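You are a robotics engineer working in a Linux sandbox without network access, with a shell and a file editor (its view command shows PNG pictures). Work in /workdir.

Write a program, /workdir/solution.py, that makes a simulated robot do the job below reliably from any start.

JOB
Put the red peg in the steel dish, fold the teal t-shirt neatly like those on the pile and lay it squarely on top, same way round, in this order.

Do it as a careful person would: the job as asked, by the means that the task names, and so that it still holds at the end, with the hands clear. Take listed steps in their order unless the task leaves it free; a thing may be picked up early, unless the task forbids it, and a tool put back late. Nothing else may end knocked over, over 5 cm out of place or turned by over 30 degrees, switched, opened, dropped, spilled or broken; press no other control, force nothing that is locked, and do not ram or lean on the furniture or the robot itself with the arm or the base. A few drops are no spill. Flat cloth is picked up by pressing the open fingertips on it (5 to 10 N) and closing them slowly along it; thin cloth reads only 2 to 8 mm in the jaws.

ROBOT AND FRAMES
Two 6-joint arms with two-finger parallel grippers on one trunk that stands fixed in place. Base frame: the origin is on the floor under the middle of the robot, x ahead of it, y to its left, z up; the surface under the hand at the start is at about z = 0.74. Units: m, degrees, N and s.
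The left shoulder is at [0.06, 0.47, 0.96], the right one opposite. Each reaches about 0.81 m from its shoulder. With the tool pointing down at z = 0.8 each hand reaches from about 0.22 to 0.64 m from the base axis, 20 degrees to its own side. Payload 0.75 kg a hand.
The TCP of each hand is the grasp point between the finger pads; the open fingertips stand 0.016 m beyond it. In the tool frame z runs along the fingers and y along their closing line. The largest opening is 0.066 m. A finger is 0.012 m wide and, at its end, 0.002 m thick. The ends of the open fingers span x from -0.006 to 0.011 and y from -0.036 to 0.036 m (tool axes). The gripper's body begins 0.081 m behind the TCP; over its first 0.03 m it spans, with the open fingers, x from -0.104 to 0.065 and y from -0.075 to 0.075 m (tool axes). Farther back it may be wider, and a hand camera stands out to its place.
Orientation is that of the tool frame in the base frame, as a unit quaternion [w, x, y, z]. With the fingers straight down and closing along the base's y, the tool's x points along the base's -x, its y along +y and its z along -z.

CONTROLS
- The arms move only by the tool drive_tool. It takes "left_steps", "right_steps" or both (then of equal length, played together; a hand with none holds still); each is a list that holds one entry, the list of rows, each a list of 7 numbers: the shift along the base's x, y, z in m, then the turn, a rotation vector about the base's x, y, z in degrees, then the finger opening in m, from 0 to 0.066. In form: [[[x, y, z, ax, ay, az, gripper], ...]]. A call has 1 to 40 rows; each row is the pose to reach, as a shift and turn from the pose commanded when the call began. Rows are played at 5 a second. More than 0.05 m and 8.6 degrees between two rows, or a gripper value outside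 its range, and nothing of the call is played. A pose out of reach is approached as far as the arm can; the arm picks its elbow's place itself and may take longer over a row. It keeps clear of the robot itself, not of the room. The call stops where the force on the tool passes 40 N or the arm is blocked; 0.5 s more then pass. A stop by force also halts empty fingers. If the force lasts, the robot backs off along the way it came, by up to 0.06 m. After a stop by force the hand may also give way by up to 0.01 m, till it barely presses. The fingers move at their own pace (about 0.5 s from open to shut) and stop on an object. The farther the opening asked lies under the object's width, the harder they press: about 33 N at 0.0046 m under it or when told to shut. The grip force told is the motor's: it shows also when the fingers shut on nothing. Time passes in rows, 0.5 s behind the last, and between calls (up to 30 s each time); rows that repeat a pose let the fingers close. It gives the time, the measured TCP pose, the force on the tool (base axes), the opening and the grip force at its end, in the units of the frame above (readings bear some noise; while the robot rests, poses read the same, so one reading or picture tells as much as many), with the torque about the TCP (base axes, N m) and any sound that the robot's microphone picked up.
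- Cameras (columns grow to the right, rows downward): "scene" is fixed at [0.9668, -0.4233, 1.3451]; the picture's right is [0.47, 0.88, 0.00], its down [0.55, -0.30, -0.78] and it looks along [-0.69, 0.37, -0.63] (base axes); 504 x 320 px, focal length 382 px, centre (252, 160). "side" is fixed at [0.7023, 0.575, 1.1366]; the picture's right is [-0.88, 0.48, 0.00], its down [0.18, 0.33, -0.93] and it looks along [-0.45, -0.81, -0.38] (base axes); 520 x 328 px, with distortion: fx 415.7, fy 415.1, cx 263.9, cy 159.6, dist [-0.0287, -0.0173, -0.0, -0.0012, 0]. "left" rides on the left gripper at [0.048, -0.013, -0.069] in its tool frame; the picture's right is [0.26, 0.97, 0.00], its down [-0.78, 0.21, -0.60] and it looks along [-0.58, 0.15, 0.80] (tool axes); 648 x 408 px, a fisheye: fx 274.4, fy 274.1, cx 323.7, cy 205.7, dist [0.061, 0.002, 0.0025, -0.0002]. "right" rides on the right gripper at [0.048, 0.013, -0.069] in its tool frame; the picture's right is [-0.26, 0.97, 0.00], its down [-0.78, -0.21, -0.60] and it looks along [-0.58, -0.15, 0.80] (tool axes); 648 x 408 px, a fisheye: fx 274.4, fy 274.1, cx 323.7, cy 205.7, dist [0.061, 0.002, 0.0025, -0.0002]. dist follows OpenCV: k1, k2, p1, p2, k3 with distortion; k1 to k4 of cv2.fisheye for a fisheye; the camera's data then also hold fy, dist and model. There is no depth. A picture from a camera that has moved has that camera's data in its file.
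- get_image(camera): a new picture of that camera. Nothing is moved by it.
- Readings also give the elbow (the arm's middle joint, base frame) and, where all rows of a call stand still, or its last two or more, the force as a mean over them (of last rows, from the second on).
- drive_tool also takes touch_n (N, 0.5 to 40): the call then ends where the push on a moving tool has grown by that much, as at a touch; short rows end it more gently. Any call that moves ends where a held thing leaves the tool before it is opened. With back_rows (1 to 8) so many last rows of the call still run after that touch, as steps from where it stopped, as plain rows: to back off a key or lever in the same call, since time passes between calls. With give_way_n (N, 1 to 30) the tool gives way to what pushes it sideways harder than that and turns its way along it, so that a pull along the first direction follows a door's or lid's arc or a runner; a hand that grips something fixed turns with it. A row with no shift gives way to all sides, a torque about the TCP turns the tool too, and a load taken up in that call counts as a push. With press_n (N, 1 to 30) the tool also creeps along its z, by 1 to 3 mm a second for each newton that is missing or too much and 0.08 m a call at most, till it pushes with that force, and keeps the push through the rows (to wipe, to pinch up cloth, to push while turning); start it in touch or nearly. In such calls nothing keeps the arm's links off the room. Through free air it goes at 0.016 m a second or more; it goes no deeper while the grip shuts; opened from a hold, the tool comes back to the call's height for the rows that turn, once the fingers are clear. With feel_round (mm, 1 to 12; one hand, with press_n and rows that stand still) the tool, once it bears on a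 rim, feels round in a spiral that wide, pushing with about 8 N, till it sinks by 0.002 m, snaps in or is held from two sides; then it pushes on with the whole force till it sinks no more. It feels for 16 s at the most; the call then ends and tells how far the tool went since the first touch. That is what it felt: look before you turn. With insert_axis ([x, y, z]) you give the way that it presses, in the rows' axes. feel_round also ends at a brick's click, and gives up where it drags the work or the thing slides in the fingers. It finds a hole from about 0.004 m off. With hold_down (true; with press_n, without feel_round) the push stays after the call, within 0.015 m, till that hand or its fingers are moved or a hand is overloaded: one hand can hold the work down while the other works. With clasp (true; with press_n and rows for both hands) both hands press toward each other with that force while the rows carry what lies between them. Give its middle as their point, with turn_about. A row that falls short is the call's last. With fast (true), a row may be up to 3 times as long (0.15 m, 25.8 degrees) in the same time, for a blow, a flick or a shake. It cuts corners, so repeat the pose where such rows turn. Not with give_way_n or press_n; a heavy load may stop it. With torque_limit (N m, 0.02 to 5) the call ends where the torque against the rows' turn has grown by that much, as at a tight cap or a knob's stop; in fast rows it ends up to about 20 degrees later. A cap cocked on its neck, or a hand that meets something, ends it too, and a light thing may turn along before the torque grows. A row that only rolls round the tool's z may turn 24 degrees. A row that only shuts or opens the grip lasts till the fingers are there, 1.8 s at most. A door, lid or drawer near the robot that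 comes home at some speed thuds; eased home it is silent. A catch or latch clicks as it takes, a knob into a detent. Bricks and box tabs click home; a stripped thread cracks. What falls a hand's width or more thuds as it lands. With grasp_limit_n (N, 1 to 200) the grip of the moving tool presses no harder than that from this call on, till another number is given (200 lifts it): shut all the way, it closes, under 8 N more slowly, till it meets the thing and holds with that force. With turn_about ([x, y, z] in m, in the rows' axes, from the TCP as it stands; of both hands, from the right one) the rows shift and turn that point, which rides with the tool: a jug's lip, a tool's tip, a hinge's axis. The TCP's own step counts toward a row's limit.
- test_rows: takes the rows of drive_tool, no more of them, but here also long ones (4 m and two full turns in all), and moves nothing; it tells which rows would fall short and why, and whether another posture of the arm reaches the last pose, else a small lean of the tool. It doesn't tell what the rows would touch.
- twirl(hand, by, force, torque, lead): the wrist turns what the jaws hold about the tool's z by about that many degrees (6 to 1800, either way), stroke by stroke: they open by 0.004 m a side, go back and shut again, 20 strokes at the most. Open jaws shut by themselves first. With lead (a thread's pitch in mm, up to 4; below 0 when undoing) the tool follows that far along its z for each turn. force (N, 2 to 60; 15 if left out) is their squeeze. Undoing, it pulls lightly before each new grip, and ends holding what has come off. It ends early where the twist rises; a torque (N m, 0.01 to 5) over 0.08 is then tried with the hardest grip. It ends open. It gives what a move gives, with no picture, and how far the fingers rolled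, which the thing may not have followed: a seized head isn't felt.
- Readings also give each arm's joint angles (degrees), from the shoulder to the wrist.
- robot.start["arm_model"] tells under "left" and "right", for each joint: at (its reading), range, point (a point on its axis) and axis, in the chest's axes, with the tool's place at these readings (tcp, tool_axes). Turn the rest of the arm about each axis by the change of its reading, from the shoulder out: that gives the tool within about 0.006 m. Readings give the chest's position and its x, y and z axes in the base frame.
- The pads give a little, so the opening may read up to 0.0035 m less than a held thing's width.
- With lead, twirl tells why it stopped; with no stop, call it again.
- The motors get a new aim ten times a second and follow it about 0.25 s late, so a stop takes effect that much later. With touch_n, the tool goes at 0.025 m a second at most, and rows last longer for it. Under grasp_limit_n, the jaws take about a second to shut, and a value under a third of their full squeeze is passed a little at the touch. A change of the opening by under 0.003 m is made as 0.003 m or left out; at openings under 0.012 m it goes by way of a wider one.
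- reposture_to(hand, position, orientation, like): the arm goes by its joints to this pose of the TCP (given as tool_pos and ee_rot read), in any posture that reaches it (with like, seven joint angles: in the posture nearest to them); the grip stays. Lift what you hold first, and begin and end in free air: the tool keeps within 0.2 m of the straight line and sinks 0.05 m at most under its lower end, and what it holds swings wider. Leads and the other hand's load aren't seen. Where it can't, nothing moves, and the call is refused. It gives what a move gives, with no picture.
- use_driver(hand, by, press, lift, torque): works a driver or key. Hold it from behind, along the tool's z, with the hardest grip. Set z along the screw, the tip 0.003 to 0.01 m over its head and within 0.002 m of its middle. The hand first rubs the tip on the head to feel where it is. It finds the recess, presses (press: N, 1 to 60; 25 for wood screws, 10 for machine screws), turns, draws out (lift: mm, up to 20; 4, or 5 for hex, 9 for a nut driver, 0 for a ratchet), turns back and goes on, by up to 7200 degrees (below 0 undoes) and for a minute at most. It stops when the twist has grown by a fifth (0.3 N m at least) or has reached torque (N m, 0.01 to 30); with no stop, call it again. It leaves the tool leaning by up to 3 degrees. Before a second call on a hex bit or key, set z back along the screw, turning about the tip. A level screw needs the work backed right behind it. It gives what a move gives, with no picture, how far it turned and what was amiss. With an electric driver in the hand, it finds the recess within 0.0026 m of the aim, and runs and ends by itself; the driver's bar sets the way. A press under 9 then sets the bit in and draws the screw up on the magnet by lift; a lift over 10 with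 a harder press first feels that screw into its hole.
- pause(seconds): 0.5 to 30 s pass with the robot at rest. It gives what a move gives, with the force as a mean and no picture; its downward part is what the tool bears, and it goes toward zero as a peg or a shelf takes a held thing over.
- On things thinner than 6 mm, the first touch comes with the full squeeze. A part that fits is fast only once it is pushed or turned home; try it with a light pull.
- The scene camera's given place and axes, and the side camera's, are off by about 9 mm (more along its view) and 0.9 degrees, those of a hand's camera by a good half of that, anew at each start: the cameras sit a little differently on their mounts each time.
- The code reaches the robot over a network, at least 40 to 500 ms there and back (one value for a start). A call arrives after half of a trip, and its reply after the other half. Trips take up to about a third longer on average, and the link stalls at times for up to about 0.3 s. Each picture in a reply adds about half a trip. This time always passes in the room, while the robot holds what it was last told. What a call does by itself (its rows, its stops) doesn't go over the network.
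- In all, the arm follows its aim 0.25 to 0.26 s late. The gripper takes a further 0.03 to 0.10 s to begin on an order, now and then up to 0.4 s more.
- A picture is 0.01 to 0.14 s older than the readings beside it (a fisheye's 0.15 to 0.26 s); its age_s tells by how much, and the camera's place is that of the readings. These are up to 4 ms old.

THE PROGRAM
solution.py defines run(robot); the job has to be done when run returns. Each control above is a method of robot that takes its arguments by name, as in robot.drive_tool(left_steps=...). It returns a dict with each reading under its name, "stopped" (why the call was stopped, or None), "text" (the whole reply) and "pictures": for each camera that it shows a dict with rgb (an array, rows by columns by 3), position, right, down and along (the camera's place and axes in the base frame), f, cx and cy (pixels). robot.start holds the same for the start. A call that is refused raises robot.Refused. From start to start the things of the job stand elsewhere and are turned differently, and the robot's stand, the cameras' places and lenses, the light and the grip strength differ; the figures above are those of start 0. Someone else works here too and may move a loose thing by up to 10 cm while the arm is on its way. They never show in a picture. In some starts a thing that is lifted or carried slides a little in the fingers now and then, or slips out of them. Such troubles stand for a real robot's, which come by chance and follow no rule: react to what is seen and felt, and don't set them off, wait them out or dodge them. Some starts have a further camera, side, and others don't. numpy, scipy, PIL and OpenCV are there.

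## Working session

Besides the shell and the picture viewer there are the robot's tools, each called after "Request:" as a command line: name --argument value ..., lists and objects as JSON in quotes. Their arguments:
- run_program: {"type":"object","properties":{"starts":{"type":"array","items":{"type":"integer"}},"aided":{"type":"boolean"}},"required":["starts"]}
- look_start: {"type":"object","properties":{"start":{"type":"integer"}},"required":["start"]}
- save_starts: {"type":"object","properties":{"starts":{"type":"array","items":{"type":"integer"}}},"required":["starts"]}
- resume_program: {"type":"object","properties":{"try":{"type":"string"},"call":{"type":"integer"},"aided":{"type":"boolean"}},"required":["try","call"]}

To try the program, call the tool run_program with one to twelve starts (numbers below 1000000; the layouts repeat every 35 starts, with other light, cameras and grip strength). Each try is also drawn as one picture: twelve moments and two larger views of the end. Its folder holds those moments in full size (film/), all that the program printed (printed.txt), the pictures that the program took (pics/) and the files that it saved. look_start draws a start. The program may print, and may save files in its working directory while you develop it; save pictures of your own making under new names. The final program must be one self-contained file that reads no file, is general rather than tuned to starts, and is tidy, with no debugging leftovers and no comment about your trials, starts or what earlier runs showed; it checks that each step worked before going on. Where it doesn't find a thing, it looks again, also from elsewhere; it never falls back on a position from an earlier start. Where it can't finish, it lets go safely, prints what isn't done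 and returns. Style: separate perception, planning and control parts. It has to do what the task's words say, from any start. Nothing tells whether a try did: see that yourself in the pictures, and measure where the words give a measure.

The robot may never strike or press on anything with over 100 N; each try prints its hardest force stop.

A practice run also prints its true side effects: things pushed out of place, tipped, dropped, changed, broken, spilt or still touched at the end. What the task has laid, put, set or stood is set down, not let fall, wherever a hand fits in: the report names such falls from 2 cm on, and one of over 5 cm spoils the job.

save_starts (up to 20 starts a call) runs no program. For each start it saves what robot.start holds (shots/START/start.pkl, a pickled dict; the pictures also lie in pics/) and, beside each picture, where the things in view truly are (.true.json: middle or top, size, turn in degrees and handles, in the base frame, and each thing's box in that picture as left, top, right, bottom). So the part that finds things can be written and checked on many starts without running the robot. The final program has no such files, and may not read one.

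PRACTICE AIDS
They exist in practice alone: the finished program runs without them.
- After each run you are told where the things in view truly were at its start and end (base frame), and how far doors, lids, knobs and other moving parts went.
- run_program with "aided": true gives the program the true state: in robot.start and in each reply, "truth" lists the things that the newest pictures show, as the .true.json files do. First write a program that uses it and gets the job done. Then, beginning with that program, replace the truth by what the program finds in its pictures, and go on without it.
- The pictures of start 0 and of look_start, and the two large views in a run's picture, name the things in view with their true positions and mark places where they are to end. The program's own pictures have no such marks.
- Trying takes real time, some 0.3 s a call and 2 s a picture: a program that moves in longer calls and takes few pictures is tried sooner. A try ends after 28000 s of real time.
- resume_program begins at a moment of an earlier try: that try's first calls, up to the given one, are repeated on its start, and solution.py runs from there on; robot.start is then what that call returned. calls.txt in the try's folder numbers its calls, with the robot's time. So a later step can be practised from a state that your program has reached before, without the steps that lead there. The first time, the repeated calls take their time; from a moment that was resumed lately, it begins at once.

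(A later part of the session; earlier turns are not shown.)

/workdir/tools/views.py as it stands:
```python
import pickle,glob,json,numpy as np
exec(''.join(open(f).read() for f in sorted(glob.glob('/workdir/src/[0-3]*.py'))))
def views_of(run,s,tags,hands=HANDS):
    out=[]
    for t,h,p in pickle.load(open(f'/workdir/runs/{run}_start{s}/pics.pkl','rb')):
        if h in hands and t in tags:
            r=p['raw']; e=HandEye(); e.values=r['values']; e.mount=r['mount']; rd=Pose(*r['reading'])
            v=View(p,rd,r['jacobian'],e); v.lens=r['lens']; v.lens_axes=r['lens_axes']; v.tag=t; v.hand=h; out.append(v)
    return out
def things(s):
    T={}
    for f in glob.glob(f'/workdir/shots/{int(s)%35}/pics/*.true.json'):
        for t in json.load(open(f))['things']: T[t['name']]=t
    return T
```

Request:
run_program --starts '[0,3,6,7,9,11,4,1,2,5,8,10]'

```text
start 0: the program ran to its end; ended at 257 s after 140 calls; force stops 0; side effects: none; picture: runs/013_start0/film.png
truly, at the start (base frame, m): red peg middle [0.318, -0.205, 0.748], turned -177.0 degrees; tee dish top [0.56, -0.35, 0.744], turned -90.0 degrees; teal t-shirt middle [0.492, 0.151, 0.742], its own corners (two of the hem, then the upper outer ends) [[0.312, -0.07, 0.742], [0.225, 0.252, 0.742], [0.537, 0.425, 0.743], [0.668, -0.062, 0.743]], the middle of its top edge [0.688, 0.204, 0.742], 100% lying open; folded orange t-shirt middle [0.345, -0.433, 0.792], turned -87.0 degrees; folded yellow t-shirt middle [0.358, -0.431, 0.771], turned -86.0 degrees; steel dish middle [0.56, -0.35, 0.754], turned -90.0 degrees; folded red t-shirt middle [0.351, -0.428, 0.75], turned -89.0 degrees; red peg box middle [0.43, -0.605, 0.755], turned -3.0 degrees; yellow laundry soap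 middle [0.295, -0.605, 0.755], turned 3.0 degrees; green starch box middle [0.42, -0.7, 0.756], turned 1.0 degrees; purple whitener bottle middle [0.53, -0.71, 0.775], turned -90.0 degrees
truly, at the end (base frame, m): red peg middle [0.551, -0.352, 0.752], turned 88.0 degrees; tee dish top [0.557, -0.351, 0.744], turned -90.0 degrees; teal t-shirt middle [0.326, -0.438, 0.823], its own corners (two of the hem, then the upper outer ends) [[0.418, -0.403, 0.823], [0.425, -0.492, 0.812], [0.348, -0.39, 0.833], [0.339, -0.49, 0.812]], the middle of its top edge [0.411, -0.43, 0.812], 22% lying open; folded orange t-shirt middle [0.345, -0.433, 0.792], turned -87.0 degrees; folded yellow t-shirt middle [0.358, -0.431, 0.771], turned -86.0 degrees; folded red t-shirt middle [0.351, -0.428, 0.75], turned -89.0 degrees; green key cap middle [0.37, 0.485, 0.75], turned 180.0 degrees; silver key cap middle [0.295, 0.485, 0.75], turned 180.0 degrees; yellow laundry soap middle [0.295, -0.605, 0.755], turned 3.0 degrees; silver key cap middle [0.37, 0.54, 0.75], turned 180.0 degrees; silver key cap middle [0.295, 0.54, 0.75], turned 180.0 degrees; red peg box middle [0.43, -0.605, 0.755], turned -3.0 degrees; black display block middle [0.465, 0.54, 0.746], turned -90.0 degrees; silver key cap middle [0.37, 0.595, 0.75], turned 180.0 degrees; red key cap middle [0.295, 0.595, 0.75], turned 180.0 degrees; blue detergent bar middle [0.29, -0.7, 0.753], turned -2.0 degrees

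start 3: the program ran to its end; ended at 206 s after 140 calls; force stops 0; side effects: none; picture: runs/013_start3/film.png
truly, at the start (base frame, m): red peg middle [0.437, -0.194, 0.748], turned 38.0 degrees; tee dish top [0.56, -0.35, 0.744], turned -90.0 degrees; teal t-shirt middle [0.517, 0.13, 0.742], its own corners (two of the hem, then the upper outer ends) [[0.31, -0.066, 0.742], [0.265, 0.264, 0.742], [0.597, 0.395, 0.743], [0.665, -0.105, 0.743]], the middle of its top edge [0.718, 0.157, 0.742], 100% lying open; folded orange t-shirt middle [0.342, -0.424, 0.792], turned -88.0 degrees; folded yellow t-shirt middle [0.355, -0.423, 0.771], turned -87.0 degrees; folded red t-shirt middle [0.347, -0.42, 0.75], turned -90.0 degrees; steel dish middle [0.56, -0.35, 0.754], turned -90.0 degrees
truly, at the end (base frame, m): red peg middle [0.555, -0.357, 0.752], turned -92.0 degrees; tee dish top [0.558, -0.351, 0.744], turned -90.0 degrees; teal t-shirt middle [0.334, -0.428, 0.82], its own corners (two of the hem, then the upper outer ends) [[0.428, -0.399, 0.808], [0.432, -0.465, 0.812], [0.349, -0.384, 0.821], [0.353, -0.466, 0.822]], the middle of its top edge [0.421, -0.43, 0.804], 24% lying open; folded orange t-shirt middle [0.342, -0.424, 0.792], turned -88.0 degrees; folded yellow t-shirt middle [0.355, -0.423, 0.771], turned -87.0 degrees; folded red t-shirt middle [0.347, -0.42, 0.75], turned -90.0 degrees; green key cap middle [0.37, 0.485, 0.75], turned 180.0 degrees; silver key cap middle [0.295, 0.485, 0.75], turned 180.0 degrees; yellow laundry soap middle [0.295, -0.605, 0.755], turned 3.0 degrees; silver key cap middle [0.37, 0.54, 0.75], turned 180.0 degrees; silver key cap middle [0.295, 0.54, 0.75], turned 180.0 degrees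; red peg box middle [0.43, -0.605, 0.755], turned -3.0 degrees; black display block middle [0.465, 0.54, 0.746], turned -90.0 degrees; silver key cap middle [0.37, 0.595, 0.75], turned 180.0 degrees; red key cap middle [0.295, 0.595, 0.75], turned 180.0 degrees; blue detergent bar middle [0.29, -0.7, 0.753], turned -2.0 degrees

start 6: the program ran to its end; ended at 208 s after 140 calls; force stops 0; side effects: none; picture: runs/013_start6/film.png
truly, at the start (base frame, m): red peg middle [0.283, -0.172, 0.748], turned -126.0 degrees; tee dish top [0.56, -0.35, 0.744], turned -90.0 degrees; teal t-shirt middle [0.493, 0.182, 0.742], its own corners (two of the hem, then the upper outer ends) [[0.288, -0.016, 0.742], [0.24, 0.314, 0.742], [0.571, 0.448, 0.743], [0.643, -0.052, 0.743]], the middle of its top edge [0.694, 0.211, 0.742], 100% lying open; folded orange t-shirt middle [0.343, -0.39, 0.792], turned -87.0 degrees; folded yellow t-shirt middle [0.356, -0.388, 0.771], turned -86.0 degrees; folded red t-shirt middle [0.349, -0.385, 0.75], turned -88.0 degrees; steel dish middle [0.56, -0.35, 0.754], turned -90.0 degrees; yellow laundry soap middle [0.295, -0.605, 0.755], turned 3.0 degrees; red peg box middle [0.43, -0.605, 0.755], turned -3.0 degrees
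truly, at the end (base frame, m): red peg middle [0.557, -0.355, 0.752], turned 88.0 degrees; tee dish top [0.56, -0.35, 0.744], turned -90.0 degrees; teal t-shirt middle [0.343, -0.388, 0.822], its own corners (two of the hem, then the upper outer ends) [[0.435, -0.313, 0.804], [0.412, -0.386, 0.804], [0.366, -0.339, 0.835], [0.351, -0.405, 0.809]], the middle of its top edge [0.435, -0.386, 0.812], 22% lying open; folded orange t-shirt middle [0.343, -0.39, 0.792], turned -87.0 degrees; folded yellow t-shirt middle [0.356, -0.388, 0.771], turned -86.0 degrees; folded red t-shirt middle [0.349, -0.385, 0.75], turned -88.0 degrees; green key cap middle [0.37, 0.485, 0.75], turned 180.0 degrees; silver key cap middle [0.295, 0.485, 0.75], turned 180.0 degrees; silver key cap middle [0.37, 0.54, 0.75], turned -180.0 degrees; silver key cap middle [0.295, 0.54, 0.75], turned -180.0 degrees; yellow laundry soap middle [0.295, -0.605, 0.755], turned 3.0 degrees; black display block middle [0.465, 0.54, 0.746], turned -90.0 degrees; silver key cap middle [0.37, 0.595, 0.75], turned 180.0 degrees; red peg box middle [0.43, -0.605, 0.755], turned -3.0 degrees; red key cap middle [0.295, 0.595, 0.75], turned 180.0 degrees; steel dish middle [0.56, -0.35, 0.754], turned -90.0 degrees

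start 7: the program ran to its end; ended at 227 s after 140 calls; force stops 0; side effects: none; picture: runs/013_start7/film.png
truly, at the start (base frame, m): red peg middle [0.386, -0.184, 0.748], turned 26.0 degrees; tee dish top [0.51, -0.35, 0.744], turned -90.0 degrees; teal t-shirt middle [0.453, 0.11, 0.742], its own corners (two of the hem, then the upper outer ends) [[0.254, -0.095, 0.742], [0.196, 0.233, 0.742], [0.522, 0.378, 0.743], [0.61, -0.118, 0.743]], the middle of its top edge [0.653, 0.145, 0.742], 100% lying open; folded orange t-shirt middle [0.302, -0.422, 0.792], turned -91.0 degrees; folded yellow t-shirt middle [0.313, -0.425, 0.771], turned -90.0 degrees; steel dish middle [0.51, -0.35, 0.754], turned -90.0 degrees; folded red t-shirt middle [0.306, -0.421, 0.75], turned -93.0 degrees; red peg box middle [0.38, -0.605, 0.755], turned -3.0 degrees; yellow laundry soap middle [0.245, -0.605, 0.755], turned 3.0 degrees
truly, at the end (base frame, m): red peg middle [0.506, -0.357, 0.752], turned -89.0 degrees; tee dish top [0.51, -0.35, 0.744], turned -90.0 degrees; teal t-shirt middle [0.292, -0.415, 0.824], its own corners (two of the hem, then the upper outer ends) [[0.361, -0.368, 0.826], [0.375, -0.436, 0.805], [0.327, -0.357, 0.839], [0.31, -0.47, 0.815]], the middle of its top edge [0.377, -0.403, 0.806], 21% lying open; folded orange t-shirt middle [0.301, -0.422, 0.792], turned -91.0 degrees; folded yellow t-shirt middle [0.313, -0.425, 0.771], turned -90.0 degrees; folded red t-shirt middle [0.306, -0.421, 0.75], turned -93.0 degrees; green key cap middle [0.32, 0.485, 0.75], turned 180.0 degrees; yellow laundry soap middle [0.245, -0.605, 0.755], turned 3.0 degrees; silver key cap middle [0.245, 0.485, 0.75], turned 180.0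 degrees; silver key cap middle [0.32, 0.54, 0.75], turned 180.0 degrees; red peg box middle [0.38, -0.605, 0.755], turned -3.0 degrees; black display block middle [0.415, 0.54, 0.746], turned -90.0 degrees; silver key cap middle [0.245, 0.54, 0.75], turned 180.0 degrees; silver key cap middle [0.32, 0.595, 0.75], turned 180.0 degrees; blue detergent bar middle [0.24, -0.7, 0.753], turned -2.0 degrees; red key cap middle [0.245, 0.595, 0.75], turned 180.0 degrees

start 9: the program ran to its end; ended at 195 s after 140 calls; force stops 0; side effects: none; picture: runs/013_start9/film.png
truly, at the start (base frame, m): red peg middle [0.332, -0.154, 0.748], turned -148.0 degrees; tee dish top [0.51, -0.3, 0.744], turned -90.0 degrees; teal t-shirt middle [0.438, 0.18, 0.742], its own corners (two of the hem, then the upper outer ends) [[0.222, -0.006, 0.742], [0.193, 0.326, 0.742], [0.531, 0.442, 0.743], [0.574, -0.061, 0.743]], the middle of its top edge [0.64, 0.198, 0.742], 100% lying open; folded orange t-shirt middle [0.297, -0.328, 0.792], turned -95.0 degrees; folded yellow t-shirt middle [0.307, -0.334, 0.771], turned -94.0 degrees; folded red t-shirt middle [0.301, -0.33, 0.75], turned -97.0 degrees; steel dish middle [0.51, -0.3, 0.754], turned -90.0 degrees; red peg box middle [0.38, -0.555, 0.755], turned -3.0 degrees; yellow laundry soap middle [0.245, -0.555, 0.755], turned 3.0 degrees
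truly, at the end (base frame, m): red peg middle [0.508, -0.304, 0.752], turned 93.0 degrees; tee dish top [0.51, -0.3, 0.744], turned -90.0 degrees; teal t-shirt middle [0.28, -0.324, 0.821], its own corners (two of the hem, then the upper outer ends) [[0.383, -0.272, 0.814], [0.366, -0.352, 0.804], [0.287, -0.344, 0.812], [0.285, -0.387, 0.816]], the middle of its top edge [0.382, -0.318, 0.814], 23% lying open; folded orange t-shirt middle [0.297, -0.328, 0.792], turned -95.0 degrees; folded yellow t-shirt middle [0.307, -0.334, 0.771], turned -94.0 degrees; folded red t-shirt middle [0.301, -0.33, 0.75], turned -97.0 degrees; green key cap middle [0.32, 0.535, 0.75], turned 180.0 degrees; silver key cap middle [0.245, 0.535, 0.75], turned 180.0 degrees; yellow laundry soap middle [0.245, -0.555, 0.755], turned 3.0 degrees; silver key cap middle [0.32, 0.59, 0.75], turned 180.0 degrees; black display block middle [0.415, 0.59, 0.746], turned -90.0 degrees; silver key cap middle [0.245, 0.59, 0.75], turned 180.0 degrees; red peg box middle [0.38, -0.555, 0.755], turned -3.0 degrees; steel dish middle [0.51, -0.3, 0.754], turned -90.0 degrees; silver key cap middle [0.32, 0.645, 0.75], turned 180.0 degrees; red key cap middle [0.245, 0.645, 0.75], turned 180.0 degrees

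start 11: the program ran to its end; ended at 216 s after 140 calls; force stops 0; side effects: none; picture: runs/013_start11/film.png
truly, at the start (base frame, m): red peg middle [0.444, -0.211, 0.748], turned -60.0 degrees; tee dish top [0.56, -0.35, 0.744], turned -90.0 degrees; teal t-shirt middle [0.471, 0.111, 0.742], its own corners (two of the hem, then the upper outer ends) [[0.265, -0.086, 0.742], [0.219, 0.243, 0.742], [0.55, 0.377, 0.743], [0.62, -0.123, 0.743]], the middle of its top edge [0.672, 0.139, 0.742], 100% lying open; folded orange t-shirt middle [0.344, -0.411, 0.792], turned -87.0 degrees; folded yellow t-shirt middle [0.357, -0.41, 0.771], turned -86.0 degrees; folded red t-shirt middle [0.351, -0.407, 0.75], turned -89.0 degrees; steel dish middle [0.56, -0.35, 0.754], turned -90.0 degrees; red peg box middle [0.43, -0.605, 0.755], turned -3.0 degrees; yellow laundry soap middle [0.295, -0.605, 0.755], turned 3.0 degrees
truly, at the end (base frame, m): red peg middle [0.554, -0.349, 0.752], turned -87.0 degrees; tee dish top [0.559, -0.35, 0.744], turned -90.0 degrees; teal t-shirt middle [0.337, -0.414, 0.822], its own corners (two of the hem, then the upper outer ends) [[0.418, -0.353, 0.806], [0.423, -0.428, 0.806], [0.353, -0.374, 0.843], [0.35, -0.474, 0.813]], the middle of its top edge [0.423, -0.401, 0.804], 21% lying open; folded orange t-shirt middle [0.344, -0.411, 0.792], turned -87.0 degrees; folded yellow t-shirt middle [0.357, -0.41, 0.771], turned -86.0 degrees; folded red t-shirt middle [0.351, -0.407, 0.75], turned -89.0 degrees; green key cap middle [0.37, 0.485, 0.75], turned 180.0 degrees; silver key cap middle [0.295, 0.485, 0.75], turned 180.0 degrees; yellow laundry soap middle [0.295, -0.605, 0.755], turned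 3.0 degrees; silver key cap middle [0.37, 0.54, 0.75], turned 180.0 degrees; silver key cap middle [0.295, 0.54, 0.75], turned 180.0 degrees; red peg box middle [0.43, -0.605, 0.755], turned -3.0 degrees; black display block middle [0.465, 0.54, 0.746], turned -90.0 degrees; silver key cap middle [0.37, 0.595, 0.75], turned 180.0 degrees; red key cap middle [0.295, 0.595, 0.75], turned 180.0 degrees; steel dish middle [0.559, -0.35, 0.754], turned -90.0 degrees

start 4: the program ran to its end; ended at 201 s after 140 calls; force stops 0; side effects: none; picture: runs/013_start4/film.png
truly, at the start (base frame, m): red peg middle [0.341, -0.177, 0.748], turned 46.0 degrees; tee dish top [0.51, -0.35, 0.744], turned -90.0 degrees; teal t-shirt middle [0.431, 0.15, 0.742], its own corners (two of the hem, then the upper outer ends) [[0.219, -0.041, 0.742], [0.183, 0.29, 0.742], [0.518, 0.413, 0.743], [0.573, -0.089, 0.743]], the middle of its top edge [0.633, 0.172, 0.742], 100% lying open; steel dish middle [0.51, -0.35, 0.754], turned -90.0 degrees; folded orange t-shirt middle [0.294, -0.401, 0.792], turned -92.0 degrees; red peg box middle [0.38, -0.605, 0.755], turned -3.0 degrees; folded yellow t-shirt middle [0.305, -0.403, 0.771], turned -91.0 degrees; folded red t-shirt middle [0.298, -0.4, 0.75], turned -93.0 degrees; purple whitener bottle middle [0.48, -0.71, 0.775], turned -90.0 degrees; green starch box middle [0.37, -0.7, 0.756], turned 1.0 degrees; yellow laundry soap middle [0.245, -0.605, 0.755], turned 3.0 degrees; blue detergent bar middle [0.24, -0.7, 0.753], turned -2.0 degrees; leaflet middle [0.714, -0.81, 0.873], turned -90.0 degrees
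truly, at the end (base frame, m): red peg middle [0.5, -0.359, 0.752], turned -88.0 degrees; tee dish top [0.507, -0.35, 0.744], turned -90.0 degrees; teal t-shirt middle [0.272, -0.403, 0.82], its own corners (two of the hem, then the upper outer ends) [[0.392, -0.361, 0.809], [0.371, -0.425, 0.809], [0.296, -0.346, 0.822], [0.29, -0.467, 0.813]], the middle of its top edge [0.366, -0.395, 0.816], 22% lying open; folded orange t-shirt middle [0.294, -0.401, 0.792], turned -92.0 degrees; folded yellow t-shirt middle [0.305, -0.403, 0.771], turned -91.0 degrees; folded red t-shirt middle [0.298, -0.4, 0.75], turned -93.0 degrees; green key cap middle [0.32, 0.485, 0.75], turned 180.0 degrees; silver key cap middle [0.245, 0.485, 0.75], turned 180.0 degrees; yellow laundry soap middle [0.245, -0.605, 0.755], turned 3.0 degrees; silver key cap middle [0.32, 0.54, 0.75], turned -180.0 degrees; black display block middle [0.415, 0.54, 0.746], turned -90.0 degrees; silver key cap middle [0.245, 0.54, 0.75], turned -180.0 degrees; red peg box middle [0.38, -0.605, 0.755], turned -3.0 degrees; silver key cap middle [0.32, 0.595, 0.75], turned 180.0 degrees; red key cap middle [0.245, 0.595, 0.75], turned 180.0 degrees; steel dish middle [0.507, -0.35, 0.754], turned -90.0 degrees

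start 1: the program ran to its end; ended at 202 s after 140 calls; force stops 0; side effects: none; picture: runs/013_start1/film.png
truly, at the start (base frame, m): red peg middle [0.264, -0.159, 0.748], turned -177.0 degrees; tee dish top [0.56, -0.35, 0.744], turned -90.0 degrees; teal t-shirt middle [0.465, 0.13, 0.742], its own corners (two of the hem, then the upper outer ends) [[0.257, -0.065, 0.742], [0.214, 0.265, 0.742], [0.547, 0.395, 0.743], [0.611, -0.106, 0.743]], the middle of its top edge [0.666, 0.156, 0.742], 100% lying open; folded orange t-shirt middle [0.358, -0.343, 0.792], turned -92.0 degrees; folded yellow t-shirt middle [0.369, -0.346, 0.771], turned -91.0 degrees; folded red t-shirt middle [0.362, -0.342, 0.75], turned -93.0 degrees; steel dish middle [0.56, -0.35, 0.754], turned -90.0 degrees; red peg box middle [0.43, -0.605, 0.755], turned -3.0 degrees; yellow laundry soap middle [0.295, -0.605, 0.755], turned 3.0 degrees
truly, at the end (base frame, m): red peg middle [0.555, -0.354, 0.752], turned 92.0 degrees; tee dish top [0.56, -0.35, 0.744], turned -90.0 degrees; teal t-shirt middle [0.344, -0.337, 0.821], its own corners (two of the hem, then the upper outer ends) [[0.437, -0.29, 0.809], [0.435, -0.36, 0.81], [0.363, -0.282, 0.829], [0.372, -0.388, 0.816]], the middle of its top edge [0.428, -0.343, 0.805], 23% lying open; folded orange t-shirt middle [0.358, -0.343, 0.792], turned -92.0 degrees; folded yellow t-shirt middle [0.369, -0.346, 0.771], turned -91.0 degrees; folded red t-shirt middle [0.362, -0.342, 0.75], turned -93.0 degrees; green key cap middle [0.37, 0.485, 0.75], turned 180.0 degrees; silver key cap middle [0.295, 0.485, 0.75], turned 180.0 degrees; silver key cap middle [0.37, 0.54, 0.75], turned 180.0 degrees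; silver key cap middle [0.295, 0.54, 0.75], turned 180.0 degrees; black display block middle [0.465, 0.54, 0.746], turned -90.0 degrees; steel dish middle [0.56, -0.35, 0.754], turned -90.0 degrees; yellow laundry soap middle [0.295, -0.605, 0.755], turned 3.0 degrees; silver key cap middle [0.37, 0.595, 0.75], turned 180.0 degrees; red key cap middle [0.295, 0.595, 0.75], turned 180.0 degrees; red peg box middle [0.43, -0.605, 0.755], turned -3.0 degrees

start 2: the program ran to its end; ended at 204 s after 140 calls; force stops 0; side effects: none; picture: runs/013_start2/film.png
truly, at the start (base frame, m): red peg middle [0.306, -0.18, 0.748], turned 37.0 degrees; tee dish top [0.56, -0.35, 0.744], turned -90.0 degrees; teal t-shirt middle [0.471, 0.111, 0.742], its own corners (two of the hem, then the upper outer ends) [[0.265, -0.086, 0.742], [0.219, 0.243, 0.742], [0.55, 0.377, 0.743], [0.62, -0.123, 0.743]], the middle of its top edge [0.672, 0.139, 0.742], 100% lying open; folded orange t-shirt middle [0.347, -0.411, 0.792], turned -90.0 degrees; folded yellow t-shirt middle [0.36, -0.412, 0.771], turned -89.0 degrees; steel dish middle [0.56, -0.35, 0.754], turned -90.0 degrees; folded red t-shirt middle [0.351, -0.409, 0.75], turned -91.0 degrees; red peg box middle [0.43, -0.605, 0.755], turned -3.0 degrees; yellow laundry soap middle [0.295, -0.605, 0.755], turned 3.0 degrees; green starch box middle [0.42, -0.7, 0.756], turned 1.0 degrees; purple whitener bottle middle [0.53, -0.71, 0.775], turned -90.0 degrees
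truly, at the end (base frame, m): red peg middle [0.551, -0.355, 0.752], turned -92.0 degrees; tee dish top [0.56, -0.35, 0.744], turned -90.0 degrees; teal t-shirt middle [0.346, -0.409, 0.825], its own corners (two of the hem, then the upper outer ends) [[0.444, -0.32, 0.796], [0.407, -0.357, 0.805], [0.342, -0.421, 0.817], [0.349, -0.454, 0.825]], the middle of its top edge [0.432, -0.395, 0.825], 20% lying open; folded orange t-shirt middle [0.347, -0.411, 0.792], turned -90.0 degrees; folded yellow t-shirt middle [0.36, -0.412, 0.771], turned -89.0 degrees; folded red t-shirt middle [0.351, -0.409, 0.75], turned -91.0 degrees; green key cap middle [0.37, 0.485, 0.75], turned 180.0 degrees; silver key cap middle [0.295, 0.485, 0.75], turned 180.0 degrees; yellow laundry soap middle [0.295, -0.605, 0.755], turned 3.0 degrees; silver key cap middle [0.37, 0.54, 0.75], turned 180.0 degrees; silver key cap middle [0.295, 0.54, 0.75], turned 180.0 degrees; black display block middle [0.465, 0.54, 0.746], turned -90.0 degrees; red peg box middle [0.43, -0.605, 0.755], turned -3.0 degrees; silver key cap middle [0.37, 0.595, 0.75], turned 180.0 degrees; red key cap middle [0.295, 0.595, 0.75], turned 180.0 degrees; steel dish middle [0.56, -0.35, 0.754], turned -90.0 degrees

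start 5: the program ran to its end; ended at 242 s after 140 calls; force stops 0; side effects: none; picture: runs/013_start5/film.png
truly, at the start (base frame, m): red peg middle [0.348, -0.059, 0.748], turned -24.0 degrees; tee dish top [0.51, -0.3, 0.744], turned -90.0 degrees; teal t-shirt middle [0.462, 0.195, 0.742], its own corners (two of the hem, then the upper outer ends) [[0.244, 0.011, 0.742], [0.218, 0.343, 0.742], [0.557, 0.456, 0.743], [0.596, -0.047, 0.743]], the middle of its top edge [0.664, 0.211, 0.742], 100% lying open; folded orange t-shirt middle [0.299, -0.359, 0.792], turned -96.0 degrees; folded yellow t-shirt middle [0.309, -0.365, 0.771], turned -95.0 degrees; folded red t-shirt middle [0.303, -0.361, 0.75], turned -97.0 degrees; steel dish middle [0.51, -0.3, 0.754], turned -90.0 degrees
truly, at the end (base frame, m): red peg middle [0.504, -0.305, 0.752], turned -90.0 degrees; tee dish top [0.51, -0.3, 0.744], turned -90.0 degrees; teal t-shirt middle [0.307, -0.361, 0.824], its own corners (two of the hem, then the upper outer ends) [[0.394, -0.327, 0.808], [0.36, -0.393, 0.804], [0.366, -0.329, 0.841], [0.322, -0.433, 0.831]], the middle of its top edge [0.379, -0.353, 0.807], 21% lying open; folded orange t-shirt middle [0.299, -0.359, 0.792], turned -96.0 degrees; folded yellow t-shirt middle [0.309, -0.365, 0.771], turned -95.0 degrees; folded red t-shirt middle [0.303, -0.361, 0.75], turned -97.0 degrees; yellow laundry soap middle [0.245, -0.555, 0.755], turned 3.0 degrees; green key cap middle [0.32, 0.535, 0.75], turned 180.0 degrees; silver key cap middle [0.245, 0.535, 0.75], turned 180.0 degrees; red peg box middle [0.38, -0.555, 0.755], turned -3.0 degrees; silver key cap middle [0.32, 0.59, 0.75], turned 180.0 degrees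; black display block middle [0.415, 0.59, 0.746], turned -90.0 degrees; silver key cap middle [0.245, 0.59, 0.75], turned 180.0 degrees; steel dish middle [0.51, -0.3, 0.754], turned -90.0 degrees; blue detergent bar middle [0.24, -0.65, 0.753], turned -2.0 degrees; silver key cap middle [0.32, 0.645, 0.75], turned 180.0 degrees

start 8: the program ran to its end; ended at 193 s after 141 calls; force stops 0; side effects: child tee is still touched; picture: runs/013_start8/film.png
truly, at the start (base frame, m): red peg middle [0.49, -0.211, 0.748], turned -106.0 degrees; tee dish top [0.56, -0.35, 0.744], turned -90.0 degrees; teal t-shirt middle [0.498, 0.147, 0.742], its own corners (two of the hem, then the upper outer ends) [[0.321, -0.077, 0.742], [0.23, 0.243, 0.742], [0.539, 0.421, 0.743], [0.677, -0.065, 0.743]], the middle of its top edge [0.693, 0.202, 0.742], 100% lying open; folded orange t-shirt middle [0.344, -0.417, 0.792], turned -94.0 degrees; folded yellow t-shirt middle [0.354, -0.422, 0.771], turned -93.0 degrees; folded red t-shirt middle [0.348, -0.418, 0.75], turned -95.0 degrees; steel dish middle [0.56, -0.35, 0.754], turned -90.0 degrees; red peg box middle [0.43, -0.605, 0.755], turned -3.0 degrees; yellow laundry soap middle [0.295, -0.605, 0.755], turned 3.0 degrees
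truly, at the end (base frame, m): red peg middle [0.558, -0.353, 0.752], turned 92.0 degrees; tee dish top [0.56, -0.35, 0.744], turned -90.0 degrees; teal t-shirt middle [0.212, -0.33, 0.8], its own corners (two of the hem, then the upper outer ends) [[0.182, -0.387, 0.685], [0.269, -0.325, 0.786], [0.234, -0.34, 0.787], [0.246, -0.327, 0.814]], the middle of its top edge [0.241, -0.336, 0.754], 15% lying open; folded orange t-shirt middle [0.344, -0.417, 0.792], turned -94.0 degrees; folded yellow t-shirt middle [0.354, -0.422, 0.771], turned -93.0 degrees; folded red t-shirt middle [0.348, -0.418, 0.75], turned -95.0 degrees; green key cap middle [0.37, 0.485, 0.75], turned 180.0 degrees; silver key cap middle [0.295, 0.485, 0.75], turned 180.0 degrees; yellow laundry soap middle [0.295, -0.605, 0.755], turned 3.0 degrees; silver key cap middle [0.37, 0.54, 0.75], turned -180.0 degrees; silver key cap middle [0.295, 0.54, 0.75], turned -180.0 degrees; red peg box middle [0.43, -0.605, 0.755], turned -3.0 degrees; black display block middle [0.465, 0.54, 0.746], turned -90.0 degrees; silver key cap middle [0.37, 0.595, 0.75], turned 180.0 degrees; red key cap middle [0.295, 0.595, 0.75], turned 180.0 degrees; blue detergent bar middle [0.29, -0.7, 0.753], turned -2.0 degrees

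start 10: the program ran to its end; ended at 197 s after 140 calls; force stops 0; side effects: none; picture: runs/013_start10/film.png
truly, at the start (base frame, m): red peg middle [0.321, -0.154, 0.748], turned 130.0 degrees; tee dish top [0.51, -0.3, 0.744], turned -90.0 degrees; teal t-shirt middle [0.455, 0.173, 0.742], its own corners (two of the hem, then the upper outer ends) [[0.214, 0.022, 0.742], [0.235, 0.354, 0.742], [0.586, 0.418, 0.743], [0.554, -0.086, 0.743]], the middle of its top edge [0.658, 0.161, 0.742], 100% lying open; folded orange t-shirt middle [0.307, -0.352, 0.792], turned -90.0 degrees; folded yellow t-shirt middle [0.32, -0.353, 0.771], turned -89.0 degrees; folded red t-shirt middle [0.311, -0.35, 0.75], turned -91.0 degrees; steel dish middle [0.51, -0.3, 0.754], turned -90.0 degrees
truly, at the end (base frame, m): red peg middle [0.505, -0.301, 0.752], turned 88.0 degrees; tee dish top [0.51, -0.3, 0.744], turned -90.0 degrees; teal t-shirt middle [0.292, -0.357, 0.821], its own corners (two of the hem, then the upper outer ends) [[0.402, -0.326, 0.807], [0.389, -0.402, 0.806], [0.317, -0.303, 0.833], [0.307, -0.395, 0.82]], the middle of its top edge [0.38, -0.343, 0.813], 22% lying open; folded orange t-shirt middle [0.307, -0.352, 0.792], turned -90.0 degrees; folded yellow t-shirt middle [0.32, -0.353, 0.771], turned -89.0 degrees; folded red t-shirt middle [0.311, -0.35, 0.75], turned -91.0 degrees; green key cap middle [0.32, 0.535, 0.75], turned 180.0 degrees; yellow laundry soap middle [0.245, -0.555, 0.755], turned 3.0 degrees; silver key cap middle [0.245, 0.535, 0.75], turned 180.0 degrees; red peg box middle [0.38, -0.555, 0.755], turned -3.0 degrees; silver key cap middle [0.32, 0.59, 0.75], turned 180.0 degrees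; steel dish middle [0.51, -0.3, 0.754], turned -90.0 degrees; black display block middle [0.415, 0.59, 0.746], turned -90.0 degrees; silver key cap middle [0.245, 0.59, 0.75], turned 180.0 degrees; blue detergent bar middle [0.24, -0.65, 0.753], turned -2.0 degrees; silver key cap middle [0.32, 0.645, 0.75], turned 180.0 degrees
```

```bash
cd /workdir && python3 tools/crop.py 013 0,3,6,7,9,11,4,1,2,5,8,10 4 360 end:right:0:P,0.03,0.16; ls viz; wc -l src/*.py dev/*.py tools/*
```

```text
m1.png
m2.png
   165 src/00_head.py
   350 src/10_see.py
    82 src/11_things.py
   157 src/20_plan.py
   148 src/30_ctl.py
   238 src/40_job.py
    18 dev/common.py
    60 dev/dbg.py
    27 dev/e1.py
    19 dev/e2.py
    46 dev/e3.py
    65 dev/e4.py
    11 dev/e5.py
    34 dev/fold.py
    46 dev/lib0.py
    64 dev/lib1.py
   134 dev/lib2.py
     1 dev/starts.py
     2 dev/var.py
    80 dev/x1.py
    34 dev/x2.py
    22 tools/crop.py
    40 tools/dry.py
    30 tools/fingerfit.py
    40 tools/fingerfit2.py
    28 tools/fitcam.py
    61 tools/geo.py
    25 tools/kin.py
     8 tools/load.py
     2 tools/mk.sh
    19 tools/montage.py
    17 tools/perr.py
    16 tools/pinchres.py
    10 tools/show.py
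     5 tools/stubs.py
    14 tools/t_cal.py
    20 tools/t_cal2.py
     9 tools/t_peg.py
     9 tools/t_pile.py
    10 tools/t_smoke.py
     7 tools/t_things.py
    14 tools/tab.py
    22 tools/top.py
    14 tools/views.py
  2223 total
```

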